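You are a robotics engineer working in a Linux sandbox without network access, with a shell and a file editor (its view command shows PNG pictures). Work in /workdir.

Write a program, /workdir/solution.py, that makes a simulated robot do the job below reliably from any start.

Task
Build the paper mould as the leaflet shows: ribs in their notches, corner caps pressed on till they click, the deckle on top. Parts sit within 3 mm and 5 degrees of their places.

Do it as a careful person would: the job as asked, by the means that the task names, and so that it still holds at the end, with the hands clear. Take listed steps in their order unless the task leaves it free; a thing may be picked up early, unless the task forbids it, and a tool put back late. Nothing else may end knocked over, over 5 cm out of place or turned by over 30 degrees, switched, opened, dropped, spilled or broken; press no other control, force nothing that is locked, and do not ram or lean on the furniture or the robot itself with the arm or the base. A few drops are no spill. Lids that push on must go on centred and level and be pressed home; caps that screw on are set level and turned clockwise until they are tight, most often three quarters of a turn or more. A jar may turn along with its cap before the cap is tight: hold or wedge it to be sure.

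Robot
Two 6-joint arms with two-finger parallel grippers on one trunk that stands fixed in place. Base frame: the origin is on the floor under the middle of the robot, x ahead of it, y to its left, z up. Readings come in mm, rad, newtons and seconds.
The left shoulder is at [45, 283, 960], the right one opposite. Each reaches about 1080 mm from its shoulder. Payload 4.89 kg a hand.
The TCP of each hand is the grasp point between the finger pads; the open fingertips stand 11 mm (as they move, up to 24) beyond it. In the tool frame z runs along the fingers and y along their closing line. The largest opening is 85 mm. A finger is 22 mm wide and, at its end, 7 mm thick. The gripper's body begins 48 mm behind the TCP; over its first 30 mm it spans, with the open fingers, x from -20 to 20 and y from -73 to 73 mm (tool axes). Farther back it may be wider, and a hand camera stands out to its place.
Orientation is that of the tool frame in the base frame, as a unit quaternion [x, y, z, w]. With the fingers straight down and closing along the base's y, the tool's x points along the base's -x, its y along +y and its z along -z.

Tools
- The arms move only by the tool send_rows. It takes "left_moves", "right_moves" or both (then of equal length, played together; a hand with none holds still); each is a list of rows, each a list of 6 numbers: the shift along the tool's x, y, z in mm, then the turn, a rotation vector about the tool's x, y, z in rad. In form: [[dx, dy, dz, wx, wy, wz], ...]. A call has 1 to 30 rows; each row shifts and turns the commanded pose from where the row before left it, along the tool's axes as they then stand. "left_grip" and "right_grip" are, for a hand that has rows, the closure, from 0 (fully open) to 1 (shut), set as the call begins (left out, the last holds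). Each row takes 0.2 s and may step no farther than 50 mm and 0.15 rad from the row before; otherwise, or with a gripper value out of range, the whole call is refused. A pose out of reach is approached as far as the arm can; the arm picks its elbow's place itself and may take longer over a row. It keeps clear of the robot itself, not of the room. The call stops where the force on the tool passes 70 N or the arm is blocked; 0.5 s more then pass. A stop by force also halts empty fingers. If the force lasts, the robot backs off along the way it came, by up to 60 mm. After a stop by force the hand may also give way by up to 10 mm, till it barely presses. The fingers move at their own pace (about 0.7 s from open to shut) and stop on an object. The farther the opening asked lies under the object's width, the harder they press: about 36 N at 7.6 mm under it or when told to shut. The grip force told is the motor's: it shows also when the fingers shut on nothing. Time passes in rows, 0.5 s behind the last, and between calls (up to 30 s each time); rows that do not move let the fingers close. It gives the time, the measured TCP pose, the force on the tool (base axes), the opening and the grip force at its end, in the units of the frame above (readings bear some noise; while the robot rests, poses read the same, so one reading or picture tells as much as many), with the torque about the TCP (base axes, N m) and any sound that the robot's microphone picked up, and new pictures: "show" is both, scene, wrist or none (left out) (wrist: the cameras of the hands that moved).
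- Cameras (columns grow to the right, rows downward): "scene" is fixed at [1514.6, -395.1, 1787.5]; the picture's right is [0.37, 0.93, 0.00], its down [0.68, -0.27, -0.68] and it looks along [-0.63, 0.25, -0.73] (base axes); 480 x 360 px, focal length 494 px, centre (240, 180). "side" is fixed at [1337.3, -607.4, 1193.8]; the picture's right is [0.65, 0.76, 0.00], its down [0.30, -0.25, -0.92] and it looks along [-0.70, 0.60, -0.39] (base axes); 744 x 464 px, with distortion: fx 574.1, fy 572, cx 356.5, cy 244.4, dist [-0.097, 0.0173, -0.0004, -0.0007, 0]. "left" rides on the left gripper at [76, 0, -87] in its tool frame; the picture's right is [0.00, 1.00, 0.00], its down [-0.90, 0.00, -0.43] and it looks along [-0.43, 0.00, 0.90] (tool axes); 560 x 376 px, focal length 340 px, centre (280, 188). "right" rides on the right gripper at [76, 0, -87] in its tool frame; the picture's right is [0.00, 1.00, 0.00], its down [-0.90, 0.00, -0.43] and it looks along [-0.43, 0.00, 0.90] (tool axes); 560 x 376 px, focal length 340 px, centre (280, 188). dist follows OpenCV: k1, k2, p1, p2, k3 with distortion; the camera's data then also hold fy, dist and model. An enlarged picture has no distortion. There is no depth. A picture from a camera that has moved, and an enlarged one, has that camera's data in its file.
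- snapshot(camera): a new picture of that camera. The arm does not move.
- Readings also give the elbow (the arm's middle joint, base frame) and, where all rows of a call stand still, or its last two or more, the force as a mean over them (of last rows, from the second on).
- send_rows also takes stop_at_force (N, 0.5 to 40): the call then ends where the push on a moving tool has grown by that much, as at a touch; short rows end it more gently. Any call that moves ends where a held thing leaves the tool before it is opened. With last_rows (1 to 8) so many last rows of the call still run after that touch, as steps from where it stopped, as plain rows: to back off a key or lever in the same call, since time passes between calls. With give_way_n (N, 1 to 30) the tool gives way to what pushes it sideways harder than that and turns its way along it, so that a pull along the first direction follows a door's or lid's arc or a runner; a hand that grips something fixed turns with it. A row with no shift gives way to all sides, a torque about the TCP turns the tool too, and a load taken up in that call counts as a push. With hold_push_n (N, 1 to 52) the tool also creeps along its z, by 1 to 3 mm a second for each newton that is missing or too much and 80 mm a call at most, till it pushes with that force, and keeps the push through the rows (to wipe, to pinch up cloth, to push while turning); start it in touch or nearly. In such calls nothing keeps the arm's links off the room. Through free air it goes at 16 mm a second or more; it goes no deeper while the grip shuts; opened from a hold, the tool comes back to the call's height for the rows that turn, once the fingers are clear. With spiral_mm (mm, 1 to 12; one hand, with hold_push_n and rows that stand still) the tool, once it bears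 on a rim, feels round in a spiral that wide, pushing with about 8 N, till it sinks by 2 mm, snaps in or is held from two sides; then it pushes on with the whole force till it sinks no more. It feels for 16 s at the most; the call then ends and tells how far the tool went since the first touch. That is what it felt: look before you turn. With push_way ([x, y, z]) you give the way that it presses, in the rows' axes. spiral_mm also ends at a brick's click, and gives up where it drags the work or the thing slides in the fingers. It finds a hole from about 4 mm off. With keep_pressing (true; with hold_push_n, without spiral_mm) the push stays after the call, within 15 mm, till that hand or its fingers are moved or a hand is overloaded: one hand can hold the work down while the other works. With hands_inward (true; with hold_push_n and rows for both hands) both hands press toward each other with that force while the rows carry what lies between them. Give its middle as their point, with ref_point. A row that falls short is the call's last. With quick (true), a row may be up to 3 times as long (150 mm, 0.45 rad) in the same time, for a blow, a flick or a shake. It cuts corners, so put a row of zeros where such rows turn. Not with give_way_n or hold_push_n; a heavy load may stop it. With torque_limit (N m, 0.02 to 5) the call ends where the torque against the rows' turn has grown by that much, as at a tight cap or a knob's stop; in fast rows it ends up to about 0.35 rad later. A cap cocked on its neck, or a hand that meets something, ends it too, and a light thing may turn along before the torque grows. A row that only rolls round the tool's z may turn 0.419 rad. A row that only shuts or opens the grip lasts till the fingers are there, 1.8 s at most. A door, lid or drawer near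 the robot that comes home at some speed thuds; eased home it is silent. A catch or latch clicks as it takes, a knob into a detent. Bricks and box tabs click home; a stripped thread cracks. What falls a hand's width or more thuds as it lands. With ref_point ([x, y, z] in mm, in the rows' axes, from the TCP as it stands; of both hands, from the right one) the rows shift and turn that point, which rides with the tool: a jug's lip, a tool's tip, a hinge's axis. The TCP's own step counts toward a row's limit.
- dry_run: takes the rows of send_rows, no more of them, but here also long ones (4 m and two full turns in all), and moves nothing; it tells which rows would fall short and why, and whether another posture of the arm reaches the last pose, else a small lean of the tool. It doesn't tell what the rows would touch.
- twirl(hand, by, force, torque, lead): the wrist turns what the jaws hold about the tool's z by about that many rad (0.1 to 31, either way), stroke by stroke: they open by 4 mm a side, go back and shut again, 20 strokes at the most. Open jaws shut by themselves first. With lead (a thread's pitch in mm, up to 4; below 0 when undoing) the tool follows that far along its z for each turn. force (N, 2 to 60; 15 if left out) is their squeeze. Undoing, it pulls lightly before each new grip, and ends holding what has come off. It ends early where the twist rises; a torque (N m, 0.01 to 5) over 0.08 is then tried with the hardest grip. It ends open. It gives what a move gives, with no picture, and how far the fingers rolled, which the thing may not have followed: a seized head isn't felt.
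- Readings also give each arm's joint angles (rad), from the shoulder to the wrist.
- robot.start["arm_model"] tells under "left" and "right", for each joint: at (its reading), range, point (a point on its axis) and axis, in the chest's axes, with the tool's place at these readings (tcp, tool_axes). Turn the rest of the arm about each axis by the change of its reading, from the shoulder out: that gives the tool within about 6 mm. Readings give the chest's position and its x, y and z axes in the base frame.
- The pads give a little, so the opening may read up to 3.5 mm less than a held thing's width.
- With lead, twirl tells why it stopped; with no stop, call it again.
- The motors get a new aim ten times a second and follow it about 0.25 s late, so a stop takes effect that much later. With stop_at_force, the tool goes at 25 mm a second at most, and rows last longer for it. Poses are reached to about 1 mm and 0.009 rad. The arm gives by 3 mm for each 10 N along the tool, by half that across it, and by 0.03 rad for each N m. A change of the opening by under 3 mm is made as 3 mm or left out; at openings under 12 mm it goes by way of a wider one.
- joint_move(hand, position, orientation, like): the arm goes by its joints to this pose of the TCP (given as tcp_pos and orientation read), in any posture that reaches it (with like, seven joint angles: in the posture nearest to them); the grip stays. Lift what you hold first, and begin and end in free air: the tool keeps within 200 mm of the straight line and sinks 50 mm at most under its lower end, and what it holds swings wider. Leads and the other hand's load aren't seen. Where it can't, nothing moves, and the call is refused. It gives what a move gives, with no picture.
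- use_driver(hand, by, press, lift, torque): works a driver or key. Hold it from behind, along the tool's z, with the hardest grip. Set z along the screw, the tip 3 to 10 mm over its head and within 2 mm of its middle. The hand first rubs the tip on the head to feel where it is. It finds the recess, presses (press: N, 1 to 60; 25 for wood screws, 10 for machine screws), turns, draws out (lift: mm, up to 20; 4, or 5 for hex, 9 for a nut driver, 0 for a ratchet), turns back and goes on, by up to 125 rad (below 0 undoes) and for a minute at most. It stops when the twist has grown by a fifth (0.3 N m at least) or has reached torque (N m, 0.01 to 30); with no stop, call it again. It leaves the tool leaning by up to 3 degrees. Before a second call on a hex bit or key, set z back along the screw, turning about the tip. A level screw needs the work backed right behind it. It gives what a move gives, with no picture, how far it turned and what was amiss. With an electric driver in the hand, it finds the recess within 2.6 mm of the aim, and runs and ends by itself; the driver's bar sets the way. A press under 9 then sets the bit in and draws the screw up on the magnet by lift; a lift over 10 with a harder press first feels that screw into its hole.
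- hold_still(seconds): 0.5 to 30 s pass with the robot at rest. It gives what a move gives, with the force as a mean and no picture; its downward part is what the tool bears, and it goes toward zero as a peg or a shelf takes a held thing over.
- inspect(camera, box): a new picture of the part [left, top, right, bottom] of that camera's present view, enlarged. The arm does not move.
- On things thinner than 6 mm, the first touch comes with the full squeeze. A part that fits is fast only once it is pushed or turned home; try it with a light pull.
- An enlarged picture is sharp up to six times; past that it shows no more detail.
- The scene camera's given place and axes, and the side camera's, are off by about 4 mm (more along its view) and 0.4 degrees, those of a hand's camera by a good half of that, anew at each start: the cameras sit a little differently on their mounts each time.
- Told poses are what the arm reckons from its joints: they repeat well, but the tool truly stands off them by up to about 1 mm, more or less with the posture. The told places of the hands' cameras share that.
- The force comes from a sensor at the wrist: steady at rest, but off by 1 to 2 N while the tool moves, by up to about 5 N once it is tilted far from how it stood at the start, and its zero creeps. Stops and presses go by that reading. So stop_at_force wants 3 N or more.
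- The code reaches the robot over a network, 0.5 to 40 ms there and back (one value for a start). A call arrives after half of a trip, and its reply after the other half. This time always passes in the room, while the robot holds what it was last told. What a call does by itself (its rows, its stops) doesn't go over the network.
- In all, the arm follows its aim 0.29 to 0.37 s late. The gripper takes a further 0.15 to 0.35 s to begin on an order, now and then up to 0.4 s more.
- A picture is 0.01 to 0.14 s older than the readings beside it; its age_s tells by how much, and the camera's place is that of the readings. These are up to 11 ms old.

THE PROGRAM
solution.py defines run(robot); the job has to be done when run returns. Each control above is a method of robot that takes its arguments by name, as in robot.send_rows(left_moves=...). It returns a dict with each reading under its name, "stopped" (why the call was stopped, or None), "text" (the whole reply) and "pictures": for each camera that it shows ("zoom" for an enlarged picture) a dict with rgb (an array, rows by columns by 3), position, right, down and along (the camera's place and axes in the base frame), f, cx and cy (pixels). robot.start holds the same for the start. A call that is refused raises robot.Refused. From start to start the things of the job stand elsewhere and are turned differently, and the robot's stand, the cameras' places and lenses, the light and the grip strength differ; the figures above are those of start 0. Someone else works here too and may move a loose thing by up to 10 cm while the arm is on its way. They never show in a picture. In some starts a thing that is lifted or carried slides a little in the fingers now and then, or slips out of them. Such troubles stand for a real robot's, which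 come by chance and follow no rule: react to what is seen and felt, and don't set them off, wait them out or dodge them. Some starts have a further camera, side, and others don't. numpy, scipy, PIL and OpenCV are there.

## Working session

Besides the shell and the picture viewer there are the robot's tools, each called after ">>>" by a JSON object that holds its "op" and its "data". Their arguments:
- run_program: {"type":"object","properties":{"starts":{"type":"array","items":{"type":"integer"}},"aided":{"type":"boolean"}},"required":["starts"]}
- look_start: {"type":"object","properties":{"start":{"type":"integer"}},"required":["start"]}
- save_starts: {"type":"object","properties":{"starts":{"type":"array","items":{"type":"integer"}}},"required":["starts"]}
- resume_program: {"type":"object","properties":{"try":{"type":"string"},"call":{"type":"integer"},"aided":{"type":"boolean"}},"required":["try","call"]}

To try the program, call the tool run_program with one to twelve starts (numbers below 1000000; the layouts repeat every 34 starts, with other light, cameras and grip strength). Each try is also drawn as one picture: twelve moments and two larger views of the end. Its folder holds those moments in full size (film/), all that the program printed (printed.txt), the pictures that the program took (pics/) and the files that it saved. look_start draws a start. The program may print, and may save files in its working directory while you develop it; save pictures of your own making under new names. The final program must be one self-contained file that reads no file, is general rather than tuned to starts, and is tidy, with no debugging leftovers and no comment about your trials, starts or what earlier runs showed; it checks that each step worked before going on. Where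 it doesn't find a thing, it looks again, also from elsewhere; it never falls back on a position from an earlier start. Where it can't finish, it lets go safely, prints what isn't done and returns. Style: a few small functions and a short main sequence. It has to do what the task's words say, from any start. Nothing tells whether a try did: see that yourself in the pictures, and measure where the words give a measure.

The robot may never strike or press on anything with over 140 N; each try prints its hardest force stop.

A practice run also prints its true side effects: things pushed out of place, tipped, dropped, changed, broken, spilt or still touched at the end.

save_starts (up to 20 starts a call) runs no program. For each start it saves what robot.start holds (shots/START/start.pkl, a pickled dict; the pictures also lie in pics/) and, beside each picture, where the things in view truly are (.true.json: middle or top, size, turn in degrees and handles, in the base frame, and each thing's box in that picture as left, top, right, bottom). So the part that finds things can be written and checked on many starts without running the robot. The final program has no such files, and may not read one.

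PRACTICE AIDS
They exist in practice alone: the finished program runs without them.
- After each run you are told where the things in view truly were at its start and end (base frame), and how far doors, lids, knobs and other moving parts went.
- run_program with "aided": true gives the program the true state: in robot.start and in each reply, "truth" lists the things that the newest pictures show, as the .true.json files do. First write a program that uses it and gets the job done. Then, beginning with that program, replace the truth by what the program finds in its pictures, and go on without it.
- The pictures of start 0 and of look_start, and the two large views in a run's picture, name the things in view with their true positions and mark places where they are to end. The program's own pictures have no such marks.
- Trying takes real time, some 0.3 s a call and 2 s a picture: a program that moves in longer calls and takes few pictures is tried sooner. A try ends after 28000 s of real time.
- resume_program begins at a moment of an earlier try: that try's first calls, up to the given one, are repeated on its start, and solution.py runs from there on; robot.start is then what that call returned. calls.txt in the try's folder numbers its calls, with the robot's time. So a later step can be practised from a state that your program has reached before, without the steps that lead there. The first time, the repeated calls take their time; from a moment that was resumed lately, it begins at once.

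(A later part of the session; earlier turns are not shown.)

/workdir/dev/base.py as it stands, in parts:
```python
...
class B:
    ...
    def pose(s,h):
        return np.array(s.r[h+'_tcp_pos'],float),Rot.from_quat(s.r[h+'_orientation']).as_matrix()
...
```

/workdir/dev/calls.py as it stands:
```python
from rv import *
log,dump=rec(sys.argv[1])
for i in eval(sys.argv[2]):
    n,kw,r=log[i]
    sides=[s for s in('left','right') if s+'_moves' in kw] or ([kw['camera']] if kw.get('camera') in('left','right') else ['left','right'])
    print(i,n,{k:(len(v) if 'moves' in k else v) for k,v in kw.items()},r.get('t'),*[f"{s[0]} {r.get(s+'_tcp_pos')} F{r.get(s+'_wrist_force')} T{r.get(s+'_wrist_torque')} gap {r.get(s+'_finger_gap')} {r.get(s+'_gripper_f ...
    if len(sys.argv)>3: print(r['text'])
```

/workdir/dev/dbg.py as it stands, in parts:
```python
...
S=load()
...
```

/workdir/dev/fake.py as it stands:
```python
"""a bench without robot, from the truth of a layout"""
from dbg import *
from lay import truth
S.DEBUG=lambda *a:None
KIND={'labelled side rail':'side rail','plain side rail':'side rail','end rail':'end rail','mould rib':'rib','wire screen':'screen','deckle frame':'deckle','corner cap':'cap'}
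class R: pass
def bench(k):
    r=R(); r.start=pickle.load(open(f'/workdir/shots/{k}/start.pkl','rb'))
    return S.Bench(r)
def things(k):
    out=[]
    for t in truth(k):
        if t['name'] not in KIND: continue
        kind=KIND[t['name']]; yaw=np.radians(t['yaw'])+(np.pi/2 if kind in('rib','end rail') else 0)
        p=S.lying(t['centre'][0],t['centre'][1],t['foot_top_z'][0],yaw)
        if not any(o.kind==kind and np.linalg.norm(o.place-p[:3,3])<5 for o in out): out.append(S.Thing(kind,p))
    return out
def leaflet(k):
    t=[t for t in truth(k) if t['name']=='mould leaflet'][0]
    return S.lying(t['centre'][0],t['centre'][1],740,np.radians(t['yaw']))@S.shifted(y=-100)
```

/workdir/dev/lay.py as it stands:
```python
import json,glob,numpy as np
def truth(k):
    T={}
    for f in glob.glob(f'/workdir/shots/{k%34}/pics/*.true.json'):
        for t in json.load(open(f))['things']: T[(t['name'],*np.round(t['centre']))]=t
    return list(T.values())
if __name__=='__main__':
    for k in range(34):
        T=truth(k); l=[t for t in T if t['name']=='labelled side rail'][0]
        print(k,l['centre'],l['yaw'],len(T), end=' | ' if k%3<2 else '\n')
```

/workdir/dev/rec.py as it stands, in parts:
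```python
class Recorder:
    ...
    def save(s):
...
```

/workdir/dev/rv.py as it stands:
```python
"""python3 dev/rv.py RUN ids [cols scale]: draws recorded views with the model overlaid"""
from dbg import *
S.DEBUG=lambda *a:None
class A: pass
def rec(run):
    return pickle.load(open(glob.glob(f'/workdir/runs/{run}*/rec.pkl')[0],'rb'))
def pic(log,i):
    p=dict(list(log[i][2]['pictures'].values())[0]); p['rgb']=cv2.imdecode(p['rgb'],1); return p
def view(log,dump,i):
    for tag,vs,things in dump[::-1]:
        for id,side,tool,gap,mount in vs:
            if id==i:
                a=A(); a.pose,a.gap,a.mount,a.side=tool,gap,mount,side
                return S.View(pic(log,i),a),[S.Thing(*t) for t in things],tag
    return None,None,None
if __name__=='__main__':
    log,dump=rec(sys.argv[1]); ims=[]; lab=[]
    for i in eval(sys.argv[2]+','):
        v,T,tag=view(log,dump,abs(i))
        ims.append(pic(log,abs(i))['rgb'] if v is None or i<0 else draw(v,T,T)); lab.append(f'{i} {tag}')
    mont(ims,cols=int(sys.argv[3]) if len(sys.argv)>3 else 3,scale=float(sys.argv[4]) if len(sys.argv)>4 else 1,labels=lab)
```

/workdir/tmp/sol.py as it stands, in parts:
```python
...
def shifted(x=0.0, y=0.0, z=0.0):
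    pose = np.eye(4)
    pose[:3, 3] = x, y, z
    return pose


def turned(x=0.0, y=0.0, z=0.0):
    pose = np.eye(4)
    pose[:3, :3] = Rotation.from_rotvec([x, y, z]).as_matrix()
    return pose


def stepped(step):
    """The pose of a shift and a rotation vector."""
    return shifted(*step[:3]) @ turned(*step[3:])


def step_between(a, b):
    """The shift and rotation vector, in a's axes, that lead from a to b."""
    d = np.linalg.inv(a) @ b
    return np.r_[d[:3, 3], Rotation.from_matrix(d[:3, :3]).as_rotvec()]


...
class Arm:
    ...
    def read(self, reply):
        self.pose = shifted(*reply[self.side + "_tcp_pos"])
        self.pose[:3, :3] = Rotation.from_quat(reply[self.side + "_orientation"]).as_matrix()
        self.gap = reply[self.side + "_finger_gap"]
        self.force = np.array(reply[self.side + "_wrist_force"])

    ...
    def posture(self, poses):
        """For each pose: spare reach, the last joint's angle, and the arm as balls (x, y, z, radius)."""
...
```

View /workdir/tmp/b.png

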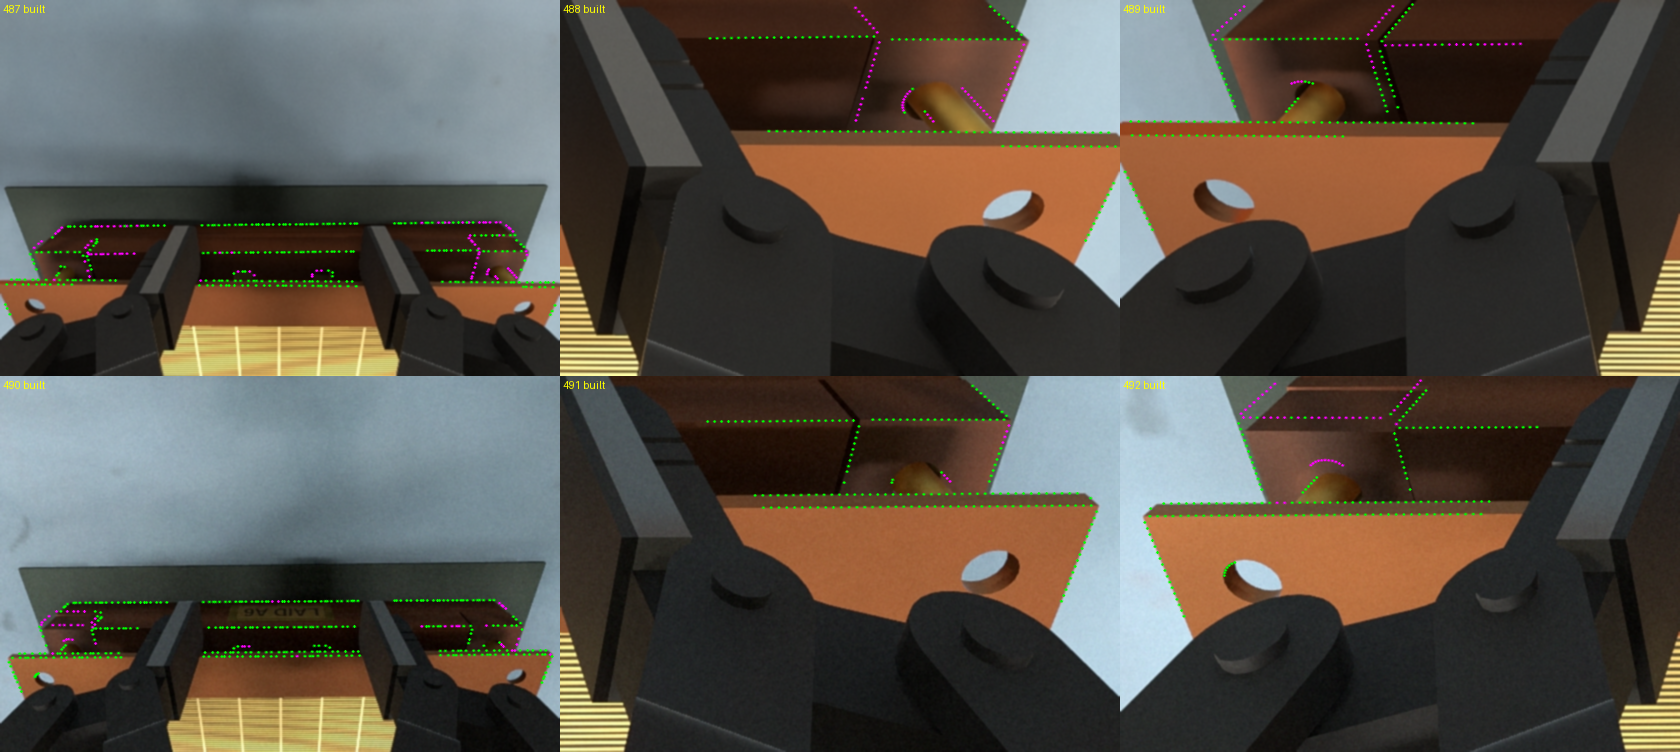

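View /workdir/tmp/a.png

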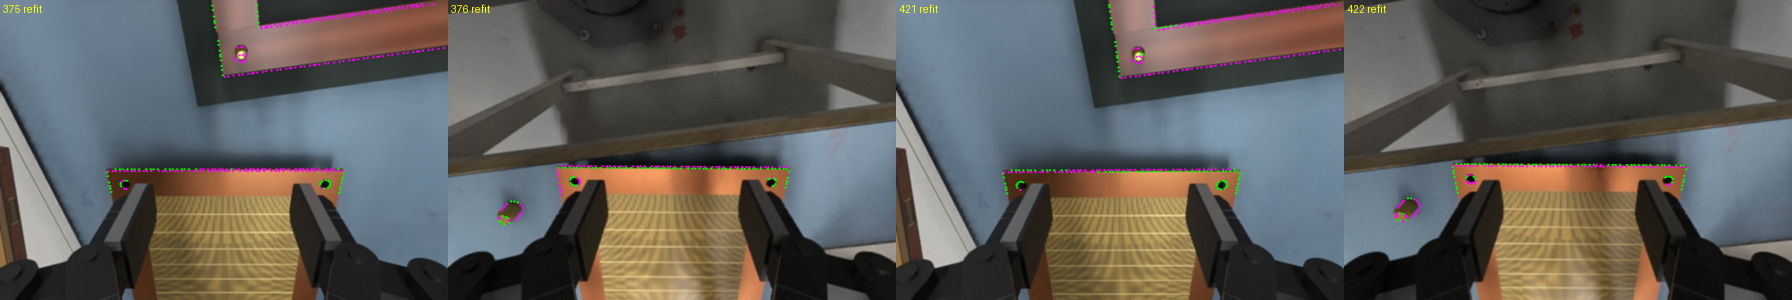

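```bash
cd /workdir && python3 - <<'E'
import sys; sys.path.insert(0,'dev')
from fake import *
from rv import rec
for run,k,ids in (('016_start2',2,[427]),('016_start0',0,[376,481,482])):
    log,dump=rec(run); b=bench(k)
    for i in ids:
        B=[]
        for a in b.arms:
            a.read(log[i-1][2]); p=a.pose; P=[]
            for row in log[i][1][a.side+'_moves']: p=p@S.stepped(np.array(row)); P.append(p)
            a.read(log[i][2]); print(a.side,'cmd',p[:3,3],'got',a.pose[:3,3],log[i][2][a.side+'_joint angles'])
            B.append(a.posture(P+[a.pose])[2])
        l,r=B; ap=np.linalg.norm(l[:,:,None,:3]-r[:,None,:,:3],axis=3)-l[:,:,None,3]-r[:,None,:,3]
        print(i,log[i][2]['t']-log[i-1][2]['t'],ap.min((1,2)).round(),np.unravel_index(ap[-1].argmin(),ap[-1].shape))
E
grep -E "pressed|lowered|SOUND|placed|STEP" runs/016_start5/log.txt | sed -n '/STEP cap 1/,$p' | sed 's/stopped in row.*got//' | cut -c1-100 | awk '{printf "%s | ", $0; if (NR%2==0) print ""}'
```

```text
left cmd [631.25  23.17 801.99] got [599.2  23.9 800.1] [0.433, 0.654, 0.0, 1.625, 2.276, 1.574, -2.705]
right cmd [398.48  18.72 800.  ] got [431.8  18.9 802.5] [0.632, 0.483, 0.0, 1.927, 2.409, 1.567, 0.627]
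427 4.100000000000023 [ 20.  21.  22.  22.  23.  23.  24.  25.  25.  26.  27.  27.  28.  29.  29.  30.  31. -24.] (np.int64(5), np.int64(6))
left cmd [616.19  18.92 808.35] got [582.7  21.9 804.3] [0.445, 0.623, 0.0, 1.669, 2.293, 1.573, -2.697]
right cmd [384.69  18.63 799.16] got [417.9  17.5 802.1] [0.648, 0.469, 0.0, 1.953, 2.417, 1.574, 0.658]
376 4.0 [ 25.  25.  25.  26.  26.  26.  26.  27.  27.  27.  27.  28.  28.  28.  29.  29.  29. -27.] (np.int64(5), np.int64(6))
left cmd [636.89  19.65 806.82] got [611.7  19.8 803.6] [0.429, 0.67, 0.0, 1.585, 2.257, 1.569, -2.73]
right cmd [405.17  20.62 801.56] got [429.7  19.5 803.7] [0.634, 0.478, 0.0, 1.932, 2.416, 1.567, 0.646]
481 3.6000000000000227 [ 26.  26.  26.  26.  27.  27.  27.  27.  28.  28.  28.  29.  29.  29.  29. -12.] (np.int64(5), np.int64(6))
left cmd [742.37  18.57 803.86] got [637.4  25.6 804. ] [0.405, 0.703, 0.0, 1.524, 2.229, 1.567, -2.737]
right cmd [560.37  18.79 803.96] got [467.8  22.5 803.5] [0.602, 0.527, 0.0, 1.848, 2.377, 1.574, 0.606]
482 1.5 [-12. -13. -13. -13. -14. -14. -15. -15. -15. -16. -16. -16. -17. -17. -23.] (np.int64(5), np.int64(6))
#527 STEP cap 1 | #546 lowered 2.50  [ 0.7 -0.6  1.1] [-0.34 -0.15 2.50|-5 -2 6.0] | 
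#547 pressed [-0.24 -0.25 2.30|-5 -2 6.0] [ 0.2 -0.5  4.4]  | #548 pressed [0.11 -0.47 2.29|-5 -4 6.0] [ 0.2 -0.2  6.7]  | 
#549 pressed [0.56 -0.95 2.50|-5 -2 6.0] [-0.9 -0.1  8.7]  | #550 pressed [0.67 -1.18 2.39|-6 -6 6.0] [ 0.  -0.4 12.3]  | 
#551 SOUND heard: snap | #551 pressed [0.31 -0.77 1.39|-5 -4 6.0] [-0.7  0.4 12.9]  heard: snap | 
#552 pressed [0.46 -0.95 1.40|-5 -2 6.0] [-3.   1.7 17.3]  | #553 pressed [0.57 -1.08 1.29|-6 -6 6.0] [-1.2  0.9 19. ]  | 
#554 pressed [1.00 -1.25 -0.42|-8 -8 6.0] [-1.5 -1.2 19.2]  | #555 pressed [0.97 -1.18 -2.11|-6 -6 6.0] [-0.7  0.1 19.3]  | 
#556 pressed [1.07 -1.28 -2.11|-6 -6 6.0] [-1.3  0.7 21.1]  | #557 pressed [1.15 -1.23 -2.11|-8 -6 6.0] [-2.9 -0.8 24.7]  | 
#558 pressed [1.28 -1.33 -2.21|-4 -7 6.0] [-2.9  1.4 26.9]  | #559 pressed [1.47 -1.38 -2.21|-6 -6 6.0] [-4.1  0.1 31.4]  | 
#560 pressed [1.53 -1.44 -2.32|-4 -9 6.0] [-1.6  1.1 32.8]  | #565 placed cap 1 1.00 [0.52 -0.73 -0.00|-0 0 3.6] (v565) | 
#565 STEP cap 2 | #581 lowered 10.53  [ 0.1 -1.   1. ] [0.31 -0.02 10.53|5 5 -4.7] | 
#582 pressed [0.31 -0.02 10.53|5 5 -4.7] [ 0.1 -0.6  2.6]  | #583 pressed [0.41 -0.12 10.53|5 5 -4.7] [-1.  -0.4  7. ]  | 
#584 pressed [0.61 -0.22 10.43|5 5 -4.7] [-1.1  0.3  9.5]  | #585 pressed [0.86 -0.44 10.13|4 3 -4.7] [-1.5 -0.1 13.1]  | 
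#586 pressed [1.06 -0.57 10.03|3 -1 -2.8] [-0.3 -0.3 14.6]  | #587 pressed [1.61 -0.88 9.53|3 -3 -2.8] [ 0.4 -0.9 15.7]  | 
#588 pressed [1.64 -1.44 8.23|0 -4 -2.8] [ 1.7 -1.2 17.3]  | #589 pressed [1.64 -1.54 7.83|0 -4 -2.8] [ 1.3 -1.3 18. ]  | 
#590 pressed [2.24 -1.74 6.53|0 -4 -2.8] [ 1.5 -1.5 19.4]  | #591 pressed [2.68 -2.00 4.03|-2 -5 -2.8] [ 2.9 -4.4 18. ]  | 
#592 pressed [2.14 -1.44 2.83|0 -4 -2.8] [ 2.4 -4.  19.1]  | #593 pressed [2.60 -1.63 0.53|1 -2 -2.8] [ 2.6 -3.9 17. ]  | 
#594 pressed [2.71 -1.51 -0.07|2 -6 -2.8] [ 3.7 -2.3 17.7]  | #595 pressed [2.54 -1.54 -0.17|0 -4 -2.8] [ 3.  -1.6 21.4]  | 
#600 placed cap 2 0.50 [2.05 -1.54 -0.00|-0 0 -4.7] (v600) | #600 STEP cap 3 | 
#618 lowered 10.07  [-0.1 -0.2  0.5] [0.24 0.04 10.07|12 -1 2.3] | #619 pressed [0.27 0.10 9.96|14 -2 2.3] [ 0.1 -0.1  2.2]  | 
#620 pressed [0.27 0.10 9.96|14 -2 2.3] [-0.6 -0.6  5.8]  | #621 pressed [0.37 0.20 9.96|14 -2 2.3] [-1.  -0.5  7.7]  | 
#622 pressed [0.54 0.17 9.86|13 -5 2.3] [-1.5 -1.1 10.8]  | #623 pressed [0.34 -0.16 2.77|12 -1 2.3] [ 1.3 -0.4 -0.6]  | 
#624 pressed [0.29 -0.05 1.87|12 -3 2.3] [1.1 0.4 1.3]  | #625 pressed [0.39 -0.05 1.77|12 -3 2.3] [0.9 0.5 3.7]  | 
#626 pressed [0.34 0.07 1.76|13 -5 2.3] [ 1.5 -0.5  6.6]  | #627 pressed [0.62 0.21 1.66|14 -4 2.3] [ 1.1 -0.4  8.6]  | 
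#628 pressed [0.68 0.28 1.56|13 -7 2.3] [ 0.7 -1.2 11.7]  | #629 pressed [0.78 0.28 1.56|13 -7 2.3] [ 0.2 -1.2 13.2]  | 
#630 pressed [0.93 0.39 1.36|14 -9 2.3] [-0.6 -1.6 16.4]  | #631 pressed [1.13 0.59 0.96|14 -9 2.3] [-0.9 -1.5 17.7]  | 
#632 pressed [1.53 0.69 0.16|14 -9 2.3] [-1.2 -1.9 19.3]  | #637 placed cap 3 0.88 [0.08 0.77 0.01|0 0 0.3] (v637) | 
#637 STEP cap 4 | #651 lowered 10.30  [ 0.4 -0.5  1.3] [-0.20 -0.26 10.30|0 -9 6.0] | 
#652 pressed [-0.10 -0.26 10.30|0 -9 6.0] [ 0.5 -0.6  3.2]  | #653 pressed [0.00 -0.36 10.30|0 -9 6.0] [-0.1 -0.3  6.9]  | 
#654 pressed [0.10 -0.36 10.20|0 -9 6.0] [-0.5  0.   8.6]  | #655 pressed [0.64 -0.42 10.20|-2 -11 6.0] [-1.3  0.3 11.9]  | 
#656 pressed [0.69 -0.43 10.20|-3 -13 6.0] [ 0.4 -0.8 13.6]  | #657 pressed [0.95 -0.60 9.90|-1 -15 6.0] [ 0.9  1.1 16.4]  | 
#658 pressed [1.59 -0.96 8.30|-4 -16 6.0] [ 1.8 -0.7 15.8]  | #659 pressed [1.94 -1.04 7.60|-3 -15 6.0] [ 0.6 -1.6 17.8]  | 
#660 pressed [1.79 -1.46 7.10|-4 -16 6.0] [ 1.2 -2.  19.5]  | #661 pressed [1.09 -2.06 6.20|-4 -16 6.0] [ 0.5 -3.1 19.6]  | 
#662 pressed [1.29 -1.66 4.50|-4 -16 6.0] [ 1.5 -2.5 19.5]  | #663 pressed [0.39 -1.43 1.80|-3 -13 6.0] [-3.1 -1.5 17.8]  | 
#664 pressed [0.59 -1.36 1.70|-4 -16 6.0] [-1.9 -2.3 20.6]  | #665 pressed [0.69 -1.46 1.60|-4 -16 6.0] [-1.8 -0.5 22.6]  | 
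#670 placed cap 4 0.59 [-0.04 -1.50 0.00|0 0 6.0] (v670) | #670 STEP deckle | 
#682 STEP deckle | #694 STEP deckle | 
```

```bash
cd /workdir && sed -n '/STEP cap 2/,/lowered/p' runs/016_start5/log.txt | cut -c1-120 | tail -12;  sed -n '/STEP cap 4/,/lowered/p' runs/016_start5/log.txt | cut -c1-120 | tail -5; python3 dev/rv.py 016_start5 '579,580,600,649,650,670' 3 1
```

```text
#571 gripped <cap [486.8  13.4 739. ] -0.0> 12.80 [0.20 0.53 0.22|-4 1 2.7]
#574 held <cap [660.4 139.2 820.2] -0.2> 0.95 [-0.13 -0.03 0.02|0 -0 0.0] (v574)
#574 built 0.76 [0.23 0.50 -0.02|-0 -0 -0.8] (v574)
#575 settle 0 [-0.89 -0.20 -0.00|0 0 2.2] 2.53
#577 held <cap [660.4 140.6 787.9] -0.1> 0.94 [-0.64 0.41 1.06|-0 -1 0.0] (v576 v577)
#577 built 0.86 [0.21 -0.24 -0.10|-0 -1 0.7] (v576 v577)
#577 align 0 [0.06 -1.01 -0.00|0 0 1.3] 2.90
#578 settle 1 [0.14 0.04 -0.00|0 0 4.7] 0.39
#580 held <cap [660.5 139.4 786.6] -0.2> 0.95 [0.17 -0.12 -0.30|-0 0 0.0] (v579 v580)
#580 built 0.88 [-0.11 -0.12 -0.05|-0 -1 -0.1] (v579 v580)
#580 align 1 [-0.04 -0.01 -0.00|0 0 4.0] 0.10
#581 lowered 10.53 stopped in row 10 (left hand): the force on the tool changed by as much as was asked; the commanded p
#648 settle 0 [0.02 0.06 -0.00|0 0 -6.0] 0.19
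#650 held <cap [846.3 140.5 788.8] 0.3> 0.94 [-0.07 0.12 0.18|0 -3 -0.0] (v649 v650)
#650 built 0.79 [0.24 0.10 -0.03|-0 -0 1.6] (v649 v650)
#650 align 0 [0.18 -0.02 -0.00|0 0 -5.1] 0.50
#651 lowered 10.30 stopped in row 12 (left hand): the force on the tool changed by as much as was asked; the commanded p
```

View /workdir/tmp/a.png

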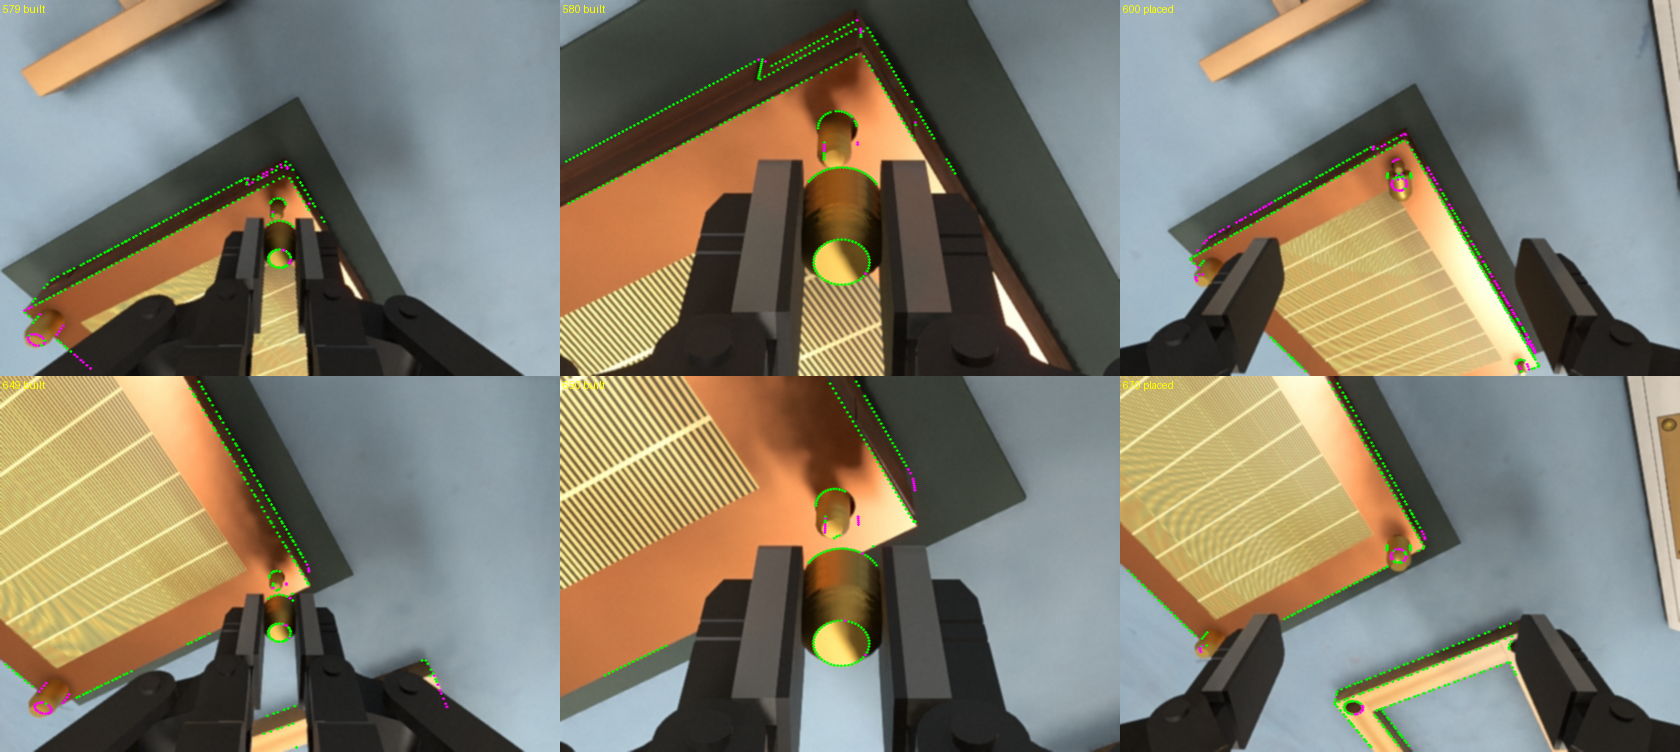

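```bash
cd /workdir && sed -n '/STEP rib 4/,/STEP screen/p' runs/016_start5/log.txt | grep -vE "settle|built|trials|loose" | sed 's/stopped in row.*got//' | cut -c1-110 | awk '!/held/ || n++<4' | head -48; grep -E "^#(9[0-9]|10[0-9]) (refit|loose)" runs/016_start5/log.txt | cut -c1-100;  sed -n '/STEP rib 3/,/STEP rib 4/p' runs/016_start0/log.txt | grep -E "refit|gripped|STOPPED|put|held|lowered" | cut -c1-110 | head -16; python3 dev/calls.py 016_start0 'list(range(250,253))+list(range(279,283))' | cut -c1-130; python3 - <<'E'
import sys; sys.path.insert(0,'/workdir/dev')
from rv import *
log,dump=rec('016_start5'); print([ (k,v) for k,v in log[551][2].items() if 'left' not in k and 'right' not in k and k!='text'])
E
```

```text
#234 STEP rib 4
#234 aside <rib [1019.9  -87.3  739.6] 80.6> P[786.2 -73.8 738.7][ 0.   0.  13.1] right P[-11.5   6.4  31.7][-
#236 refit <rib [1020.6  -87.3  739.2] 80.5> 1.00 (v236)
#240 gripped <rib [1020.6  -87.3  739.2] 80.5> 8.00 [-0.57 0.52 0.09|-5 8 -4.4]
#243 held <rib [785.5 -74.3 755.7] 13.6> 0.93 [0.51 -0.07 2.38|0 -2 9.5] (v243)
#244 lowered 0.68  [ 1.5 -1.1  2.4] [-0.51 -0.11 0.68|-3 -0 7.7]
#248 refit <rib [786.4 -73.7 738.4] 13.4> 1.00 (v248)
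#248 fit in rib 4 right P[-0.   0.  26.5][180.   0. 180.]
#250 refit <rib [786.3 -73.9 738. ] 13.4> 0.99 (v250)
#254 gripped <rib [786.3 -73.9 738. ] 13.4> 8.00 [0.42 0.39 -0.45|0 -4 -2.2]
#257 held <rib [799.1  68.7 802.6] 89.7> 0.91 [-0.94 -0.23 -1.91|0 2 0.2] (v257)
#260 held <rib [799.6  69.1 767.6] 89.6> 0.94 [-0.21 0.03 0.47|1 5 -0.2] (v259 v260)
#260 align 0 [0.48 -1.36 -0.00|0 0 -3.2] 5.16
#263 held <rib [800.9  69.7 766.3] 89.6> 0.92 [0.00 0.02 -0.59|1 5 0.1] (v262 v263)
#263 align 1 [-0.20 -0.25 -0.00|0 0 -4.7] 1.78
#266 align 2 [-0.17 -0.07 -0.00|0 0 -2.6] 0.74
#267 lowered 8.43  [ 0.1 -0.7 -0.2] [0.69 0.49 8.43|-0 8 3.3]
#271 align 0 [0.00 0.64 -0.00|0 0 -4.6] 3.06
#275 align 2 [0.22 -0.15 -0.00|0 0 -1.6] 0.84
#276 lowered 7.65  [-0.1 -0.4  0.7] [-0.16 0.64 7.65|3 3 2.4]
#280 align 0 [0.21 0.25 -0.00|0 0 -1.5] 1.14
#284 align 2 [-0.10 0.04 -0.00|0 0 -1.3] 0.41
#285 lowered 7.47  [ 0.4 -0.7  0.1] [0.52 -0.50 7.47|-4 8 5.1]
#289 align 0 [-0.45 -0.47 -0.00|0 0 6.5] 2.87
#295 align 4 [0.23 0.13 -0.00|0 0 -3.1] 1.05
#296 lowered 7.55  [ 0.7 -0.5 -0.3] [0.11 -0.15 7.55|-0 6 2.5]
#300 align 0 [-0.02 -0.97 -0.00|0 0 -5.4] 4.32
#303 align 1 [1.27 0.09 -0.00|0 0 2.1] 1.82
#308 align 4 [1.23 -0.44 -0.00|0 0 0.4] 1.75
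#313 align 7 [-1.50 -0.11 -0.00|0 0 0.7] 2.14
#316 align 8 [0.49 0.11 -0.00|0 0 1.3] 0.70
#317 lowered 7.37  [ 0.6  0.2 -0.3] [-0.09 0.10 7.37|-1 -9 1.8]
#321 align 0 [0.26 -0.00 -0.00|0 0 -0.2] 0.37
#322 lowered 7.95  [ 0.6 -0.9 -0.4] [-0.41 0.38 7.95|-0 3 0.2]
#323 TROUBLE the rib 4 does not go into its place
#324 put back P[801.4  67.6 795.6][179.7   2.3 -91.4] 8.00 v324
#355 STEP rib 4
#355 fit in rib 4 right P[-0.   0.  26.5][180.   0. 180.]
#357 refit <rib [787.1 -74.4 739.1] 13.6> 0.97 (v357)
#361 gripped <rib [787.1 -74.4 739.1] 13.6> 8.00 [0.49 0.56 -0.02|-2 -0 8.4]
#367 align 0 [0.52 0.40 -0.00|0 0 3.1] 1.95
#371 align 2 [-0.56 -0.24 -0.00|0 0 2.5] 1.28
#377 align 6 [0.62 0.26 -0.00|0 0 -0.5] 0.98
#378 lowered 11.13  [ 0.1 -0.3  0.2] [-0.37 0.00 11.13|-3 3 0.9]
#382 align 0 [-0.53 0.26 -0.00|0 0 0.7] 1.00
#387 align 3 [0.46 -0.11 -0.00|0 0 3.0] 0.98
#388 lowered 11.59  [0.2 0.3 0.9] [-0.31 0.41 11.59|5 6 -3.3]
#392 align 0 [-0.58 -0.13 -0.00|0 0 -0.4] 0.83
#92 refit <end rail [574.9 -57.5 739. ] -90.1> 0.13 (v92)
#105 loose (<screen [522.7 135.4 755.4] -5.2> <deckle [1053.4   99.6  739.9] -2.7> <end rail [533.9 
#107 refit <end rail [534.3 -68.8 739.1] -92.0> 0.91 (v107)
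#246 refit <rib [ 883.2 -118.6  739.3] 75.9> 0.96 (v246)
#250 gripped <rib [ 883.2 -118.6  739.3] 75.9> 8.00 [1.05 0.39 -0.53|-2 9 7.4]
#252 STOPPED stopped in row 4 (right hand): the held thing left the tool; the commanded pose is now the measur
#252 TROUBLE the right arm did not get to [668.  17. 831.]: stopped in row 4 (right hand): the held thing left
#253 put back P[840.2 -92.8 822.2][-179.9   -0.4 -101.9] 0.00 v253
#266 refit <rib [ 882.6 -118.   739.3] 75.5> 0.96 (v266)
#270 gripped <rib [ 882.6 -118.   739.3] 75.5> 8.00 [0.07 0.49 0.32|-0 0 -1.9]
#273 held <rib [667.   18.6 803.7] 89.1> 0.85 [0.64 0.89 0.40|0 -1 0.7] (v273)
#276 held <rib [668.   17.2 766.1] 89.3> 0.98 [-0.20 0.03 -0.13|-0 -10 0.4] (v275 v276)
#279 held <rib [668.6  16.9 764.3] 88.8> 0.94 [-0.26 -0.10 -1.95|-1 11 -1.2] (v278 v279)
#280 lowered 11.92 stopped in row 5 (right hand): the force on the tool changed by as much as was asked; the c
#281 STOPPED stopped in row 2 (right hand): the held thing left the tool; the commanded pose is now the measur
#284 held <rib [667.5  17.2 763.7] 89.5> 0.61 [-0.57 0.70 -3.30|-1 -7 11.4] (v283 v284)
#285 put back P[669.1  17.3 794.9][179.9   0.3 -91.1] 0.00 v285
#299 refit <rib [668.6   8.1 739.8] -90.9> 0.65 (v299)
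#303 gripped <rib [668.6   8.1 739.8] -90.9> 8.00 [0.97 0.04 0.22|3 -0 -5.1]
250 send_rows {'right_moves': 1, 'right_grip': 1.0} 335.4 r [882.6, -119.5, 766.3] F[-0.4, 0.1, 0.2] T[0.0, -0.07, 0.0] gap 8.0 36
251 send_rows {'right_moves': 2} 336.4 r [882.4, -119.5, 780.5] F[0.1, 0.2, -0.3] T[-0.04, 0.0, -0.03] gap 8.0 35.8 
252 send_rows {'right_moves': 11} 337.7 r [840.2, -92.8, 822.2] F[0.2, -0.2, -0.4] T[0.02, 0.04, -0.03] gap 0.0 29.1 stopped in ro
279 inspect {'camera': 'right', 'box': [165, 11, 389, 161]} None r None FNone TNone gap None None 
280 send_rows {'right_moves': 12, 'stop_at_force': 4} 368.9 r [669.3, 17.4, 788.7] F[-0.5, 0.2, 0.1] T[-0.04, -0.09, -0.02] gap 8.
281 send_rows {'right_moves': 2} 370.1 r [669.2, 17.1, 795.1] F[-0.2, -0.1, -0.3] T[0.01, -0.02, -0.03] gap 0.0 27.6 stopped in ro
282 send_rows {'right_moves': 5} 371.7 r [669.1, 17.3, 794.9] F[0.1, -0.1, 0.1] T[0.02, 0.02, 0.0] gap 0.0 26.9 
[('stopped', None), ('t', 665.5), ('chest position', [-0.4, -0.1, 960.0]), ('chest axes', [[1.0, 0.0, 0.0003], [0.0, 1.0, 0.0], [-0.0003, 0.0, 1.0]]), ('heard', 'snap'), ('pictures', {})]
```

```bash
cd /workdir && grep -E "lowered|placed" runs/016_start5/log.txt | sed -n '/^#3[789]/,/placed rib 4/p' | sed 's/stopped in row.*got//' | cut -c1-90; python3 dev/rv.py 016_start5 '283,284,-324' 3 1;  cp tmp/a.png tmp/b.png; python3 dev/rv.py 016_start0 '278,279,-285' 3 1; python3 -c "
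from PIL import Image
a,b=Image.open('tmp/b.png'),Image.open('tmp/a.png'); c=Image.new('RGB',(a.width,a.height*2)); c.paste(a,(0,0)); c.paste(b,(0,a.height)); c.save('tmp/a.png')"
```

```text
#378 lowered 11.13  [ 0.1 -0.3  0.2] [-0.37 0.00 11.13|-3 3 0.9]
#388 lowered 11.59  [0.2 0.3 0.9] [-0.31 0.41 11.59|5 6 -3.3]
#393 lowered 11.39  [-0.3 -0.2  0.8] [0.68 0.38 11.39|1 -8 0.7]
#409 lowered 8.64  [-0.1 -0.6  0.5] [0.60 0.01 8.64|-2 10 2.4]
#421 lowered 6.72  [ 0.6 -0.3 -0.1] [0.62 -0.13 6.72|-3 1 6.7]
#434 lowered -1.53 None [-0.3 -0.6  2.8] [0.07 0.48 -1.53|-4 5 -0.3]
#438 placed rib 4 1.00 [-0.11 0.27 0.02|0 -0 0.5] (v438)
```

View /workdir/tmp/a.png

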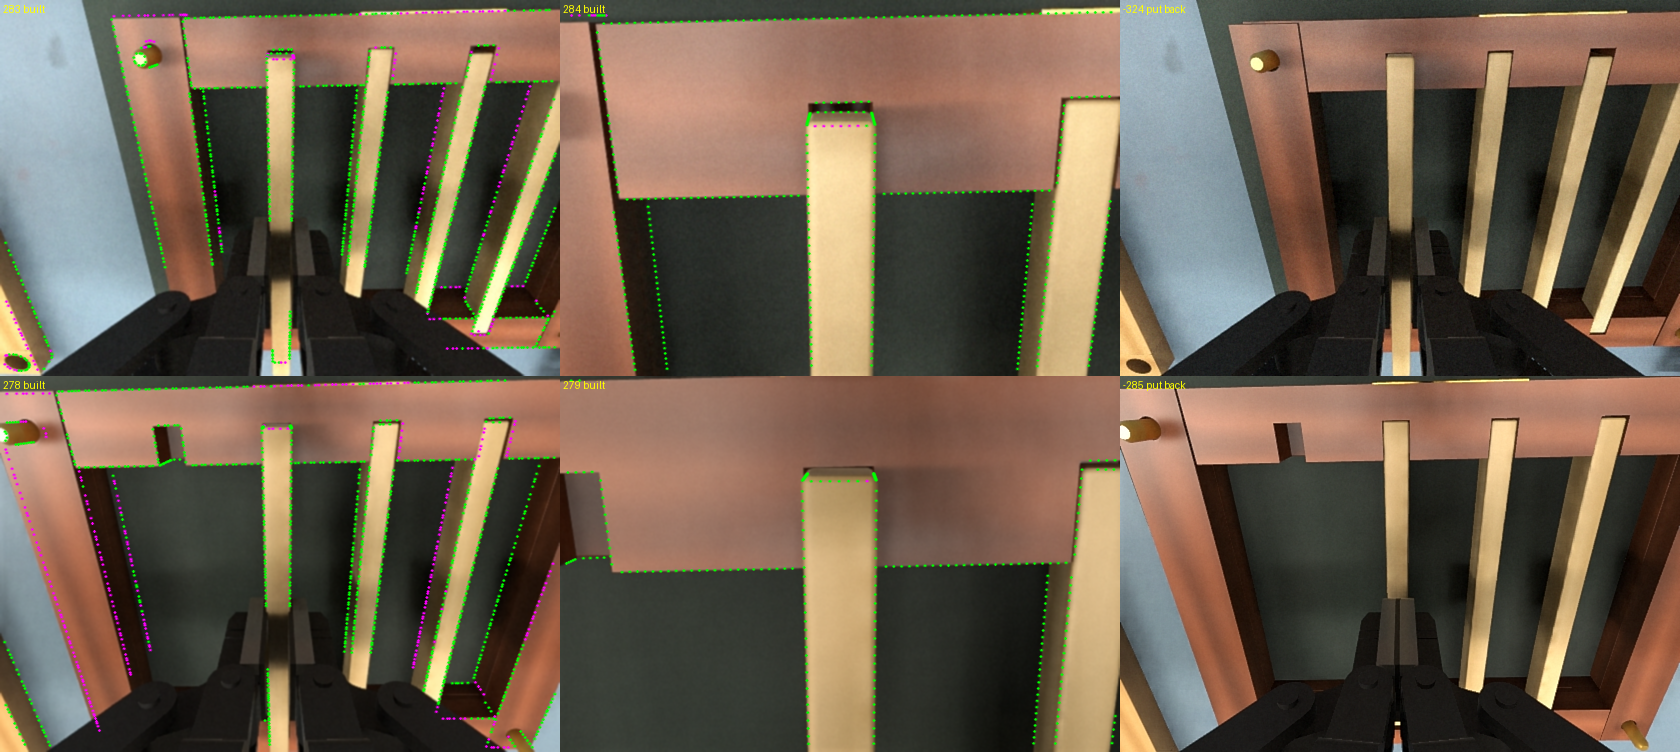

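```bash
cd /workdir && python3 - <<'E'
import sys; sys.path.insert(0,'/workdir/dev')
from rv import *
for run in ('016_start5','016_start2'):
  log,dump=rec(run); out=[]
  for tag,vs,things in dump:
    if tag!='built': continue
    r=[p for k,p in things if k=='side rail']
    if abs(np.linalg.norm(r[0][:3,3]-r[1][:3,3])-138)>6: continue
    d=S.step_between(r[0]@S.shifted(y=138)@S.turned(z=np.pi),r[1])
    out.append(f"{vs[-1][0]}{vs[-1][1][0]}:{d[0]:.1f},{d[1]:.1f},{d[2]:.1f},{d[5]*1e3:.0f}")
  print(run,' '.join(out[::2]))
E
```

```text
016_start5 79l:-0.1,0.8,-8.8,-5 85l:-0.4,0.1,-8.6,-3 114r:-0.6,0.6,-1.1,-1 123r:-0.6,0.4,-1.1,1 131r:-0.7,0.4,-1.1,2 146l:-0.0,0.6,-1.1,2 153l:-0.0,0.7,-1.1,1 161l:-0.1,0.8,-1.1,1 173l:-0.9,0.8,-1.1,-1 181l:-1.0,0.8,-1.1,-1 195l:-0.9,0.8,-1.1,-0 201l:-1.1,0.9,-1.1,-0 216r:-1.1,1.2,-1.1,-0 229r:-1.0,1.3,-1.1,1 257r:-1.2,1.4,-1.1,2 263r:-1.7,1.6,-1.1,4 271r:-2.3,1.7,-1.0,3 280r:-2.5,1.7,-1.0,2 289r:-2.5,1.8,-1.0,1 300r:-2.4,1.7,-1.0,0 308r:-2.3,1.6,-1.0,1 316r:-2.3,1.7,-1.0,2 364r:-2.5,1.4,-1.0,1 371r:-2.4,1.5,-1.0,2 382r:-2.4,1.5,-0.9,2 392r:-2.4,1.4,-0.9,2 403r:-2.4,1.3,-0.9,2 413r:-2.4,1.3,-1.0,2 420r:-2.4,1.3,-1.0,2 430r:-2.3,1.2,-1.0,2 438r:-2.5,0.5,-1.0,5 457r:-2.5,0.5,-1.0,2 464r:-2.6,0.4,-1.0,1 471r:-2.6,0.4,-1.1,1 478r:-2.7,0.4,-1.1,1 485r:-3.0,0.3,-1.1,1 492r:-3.1,0.3,-1.1,1 499r:-3.2,0.3,-1.1,1 506r:-3.2,0.3,-1.0,1 513r:-3.0,0.2,-1.0,2 520r:-3.1,0.2,-1.0,2 527r:-3.1,-0.0,-1.0,-0 540l:-3.1,0.3,-1.0,1 565l:-3.1,0.3,-1.0,1 577l:-3.3,0.6,-1.0,2 600l:-3.2,0.5,-1.0,2 613r:-2.5,0.7,-1.0,5 637r:-2.2,0.6,-1.0,7 650l:-2.2,0.7,-1.0,0
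016_start2 140r:1.0,-0.8,-8.3,-5 148r:-0.3,0.1,-7.6,-6 156r:-1.1,0.1,0.0,3 168r:-2.3,0.2,0.1,-5 178r:-2.5,0.1,0.1,-6 190r:-2.2,0.1,0.1,-5 199r:-2.2,-0.1,0.1,-6 207r:-2.0,-0.2,0.0,-5 217r:-2.6,-0.3,0.0,-4 229r:-2.5,-0.3,0.0,-6 237r:-2.6,-0.3,0.0,-6 251r:-2.1,-0.0,0.0,-4 259r:-2.3,-0.1,0.0,-3 287r:-2.2,0.2,0.0,-2 293r:-2.1,0.2,0.0,-2 321r:-1.5,0.4,0.0,-2 328r:-0.9,0.5,0.0,-1 336r:-0.8,0.5,-0.0,-2 344r:-0.9,0.5,-0.0,-2 355r:-1.0,0.5,-0.0,-3 364r:-1.0,0.4,-0.1,-3
```

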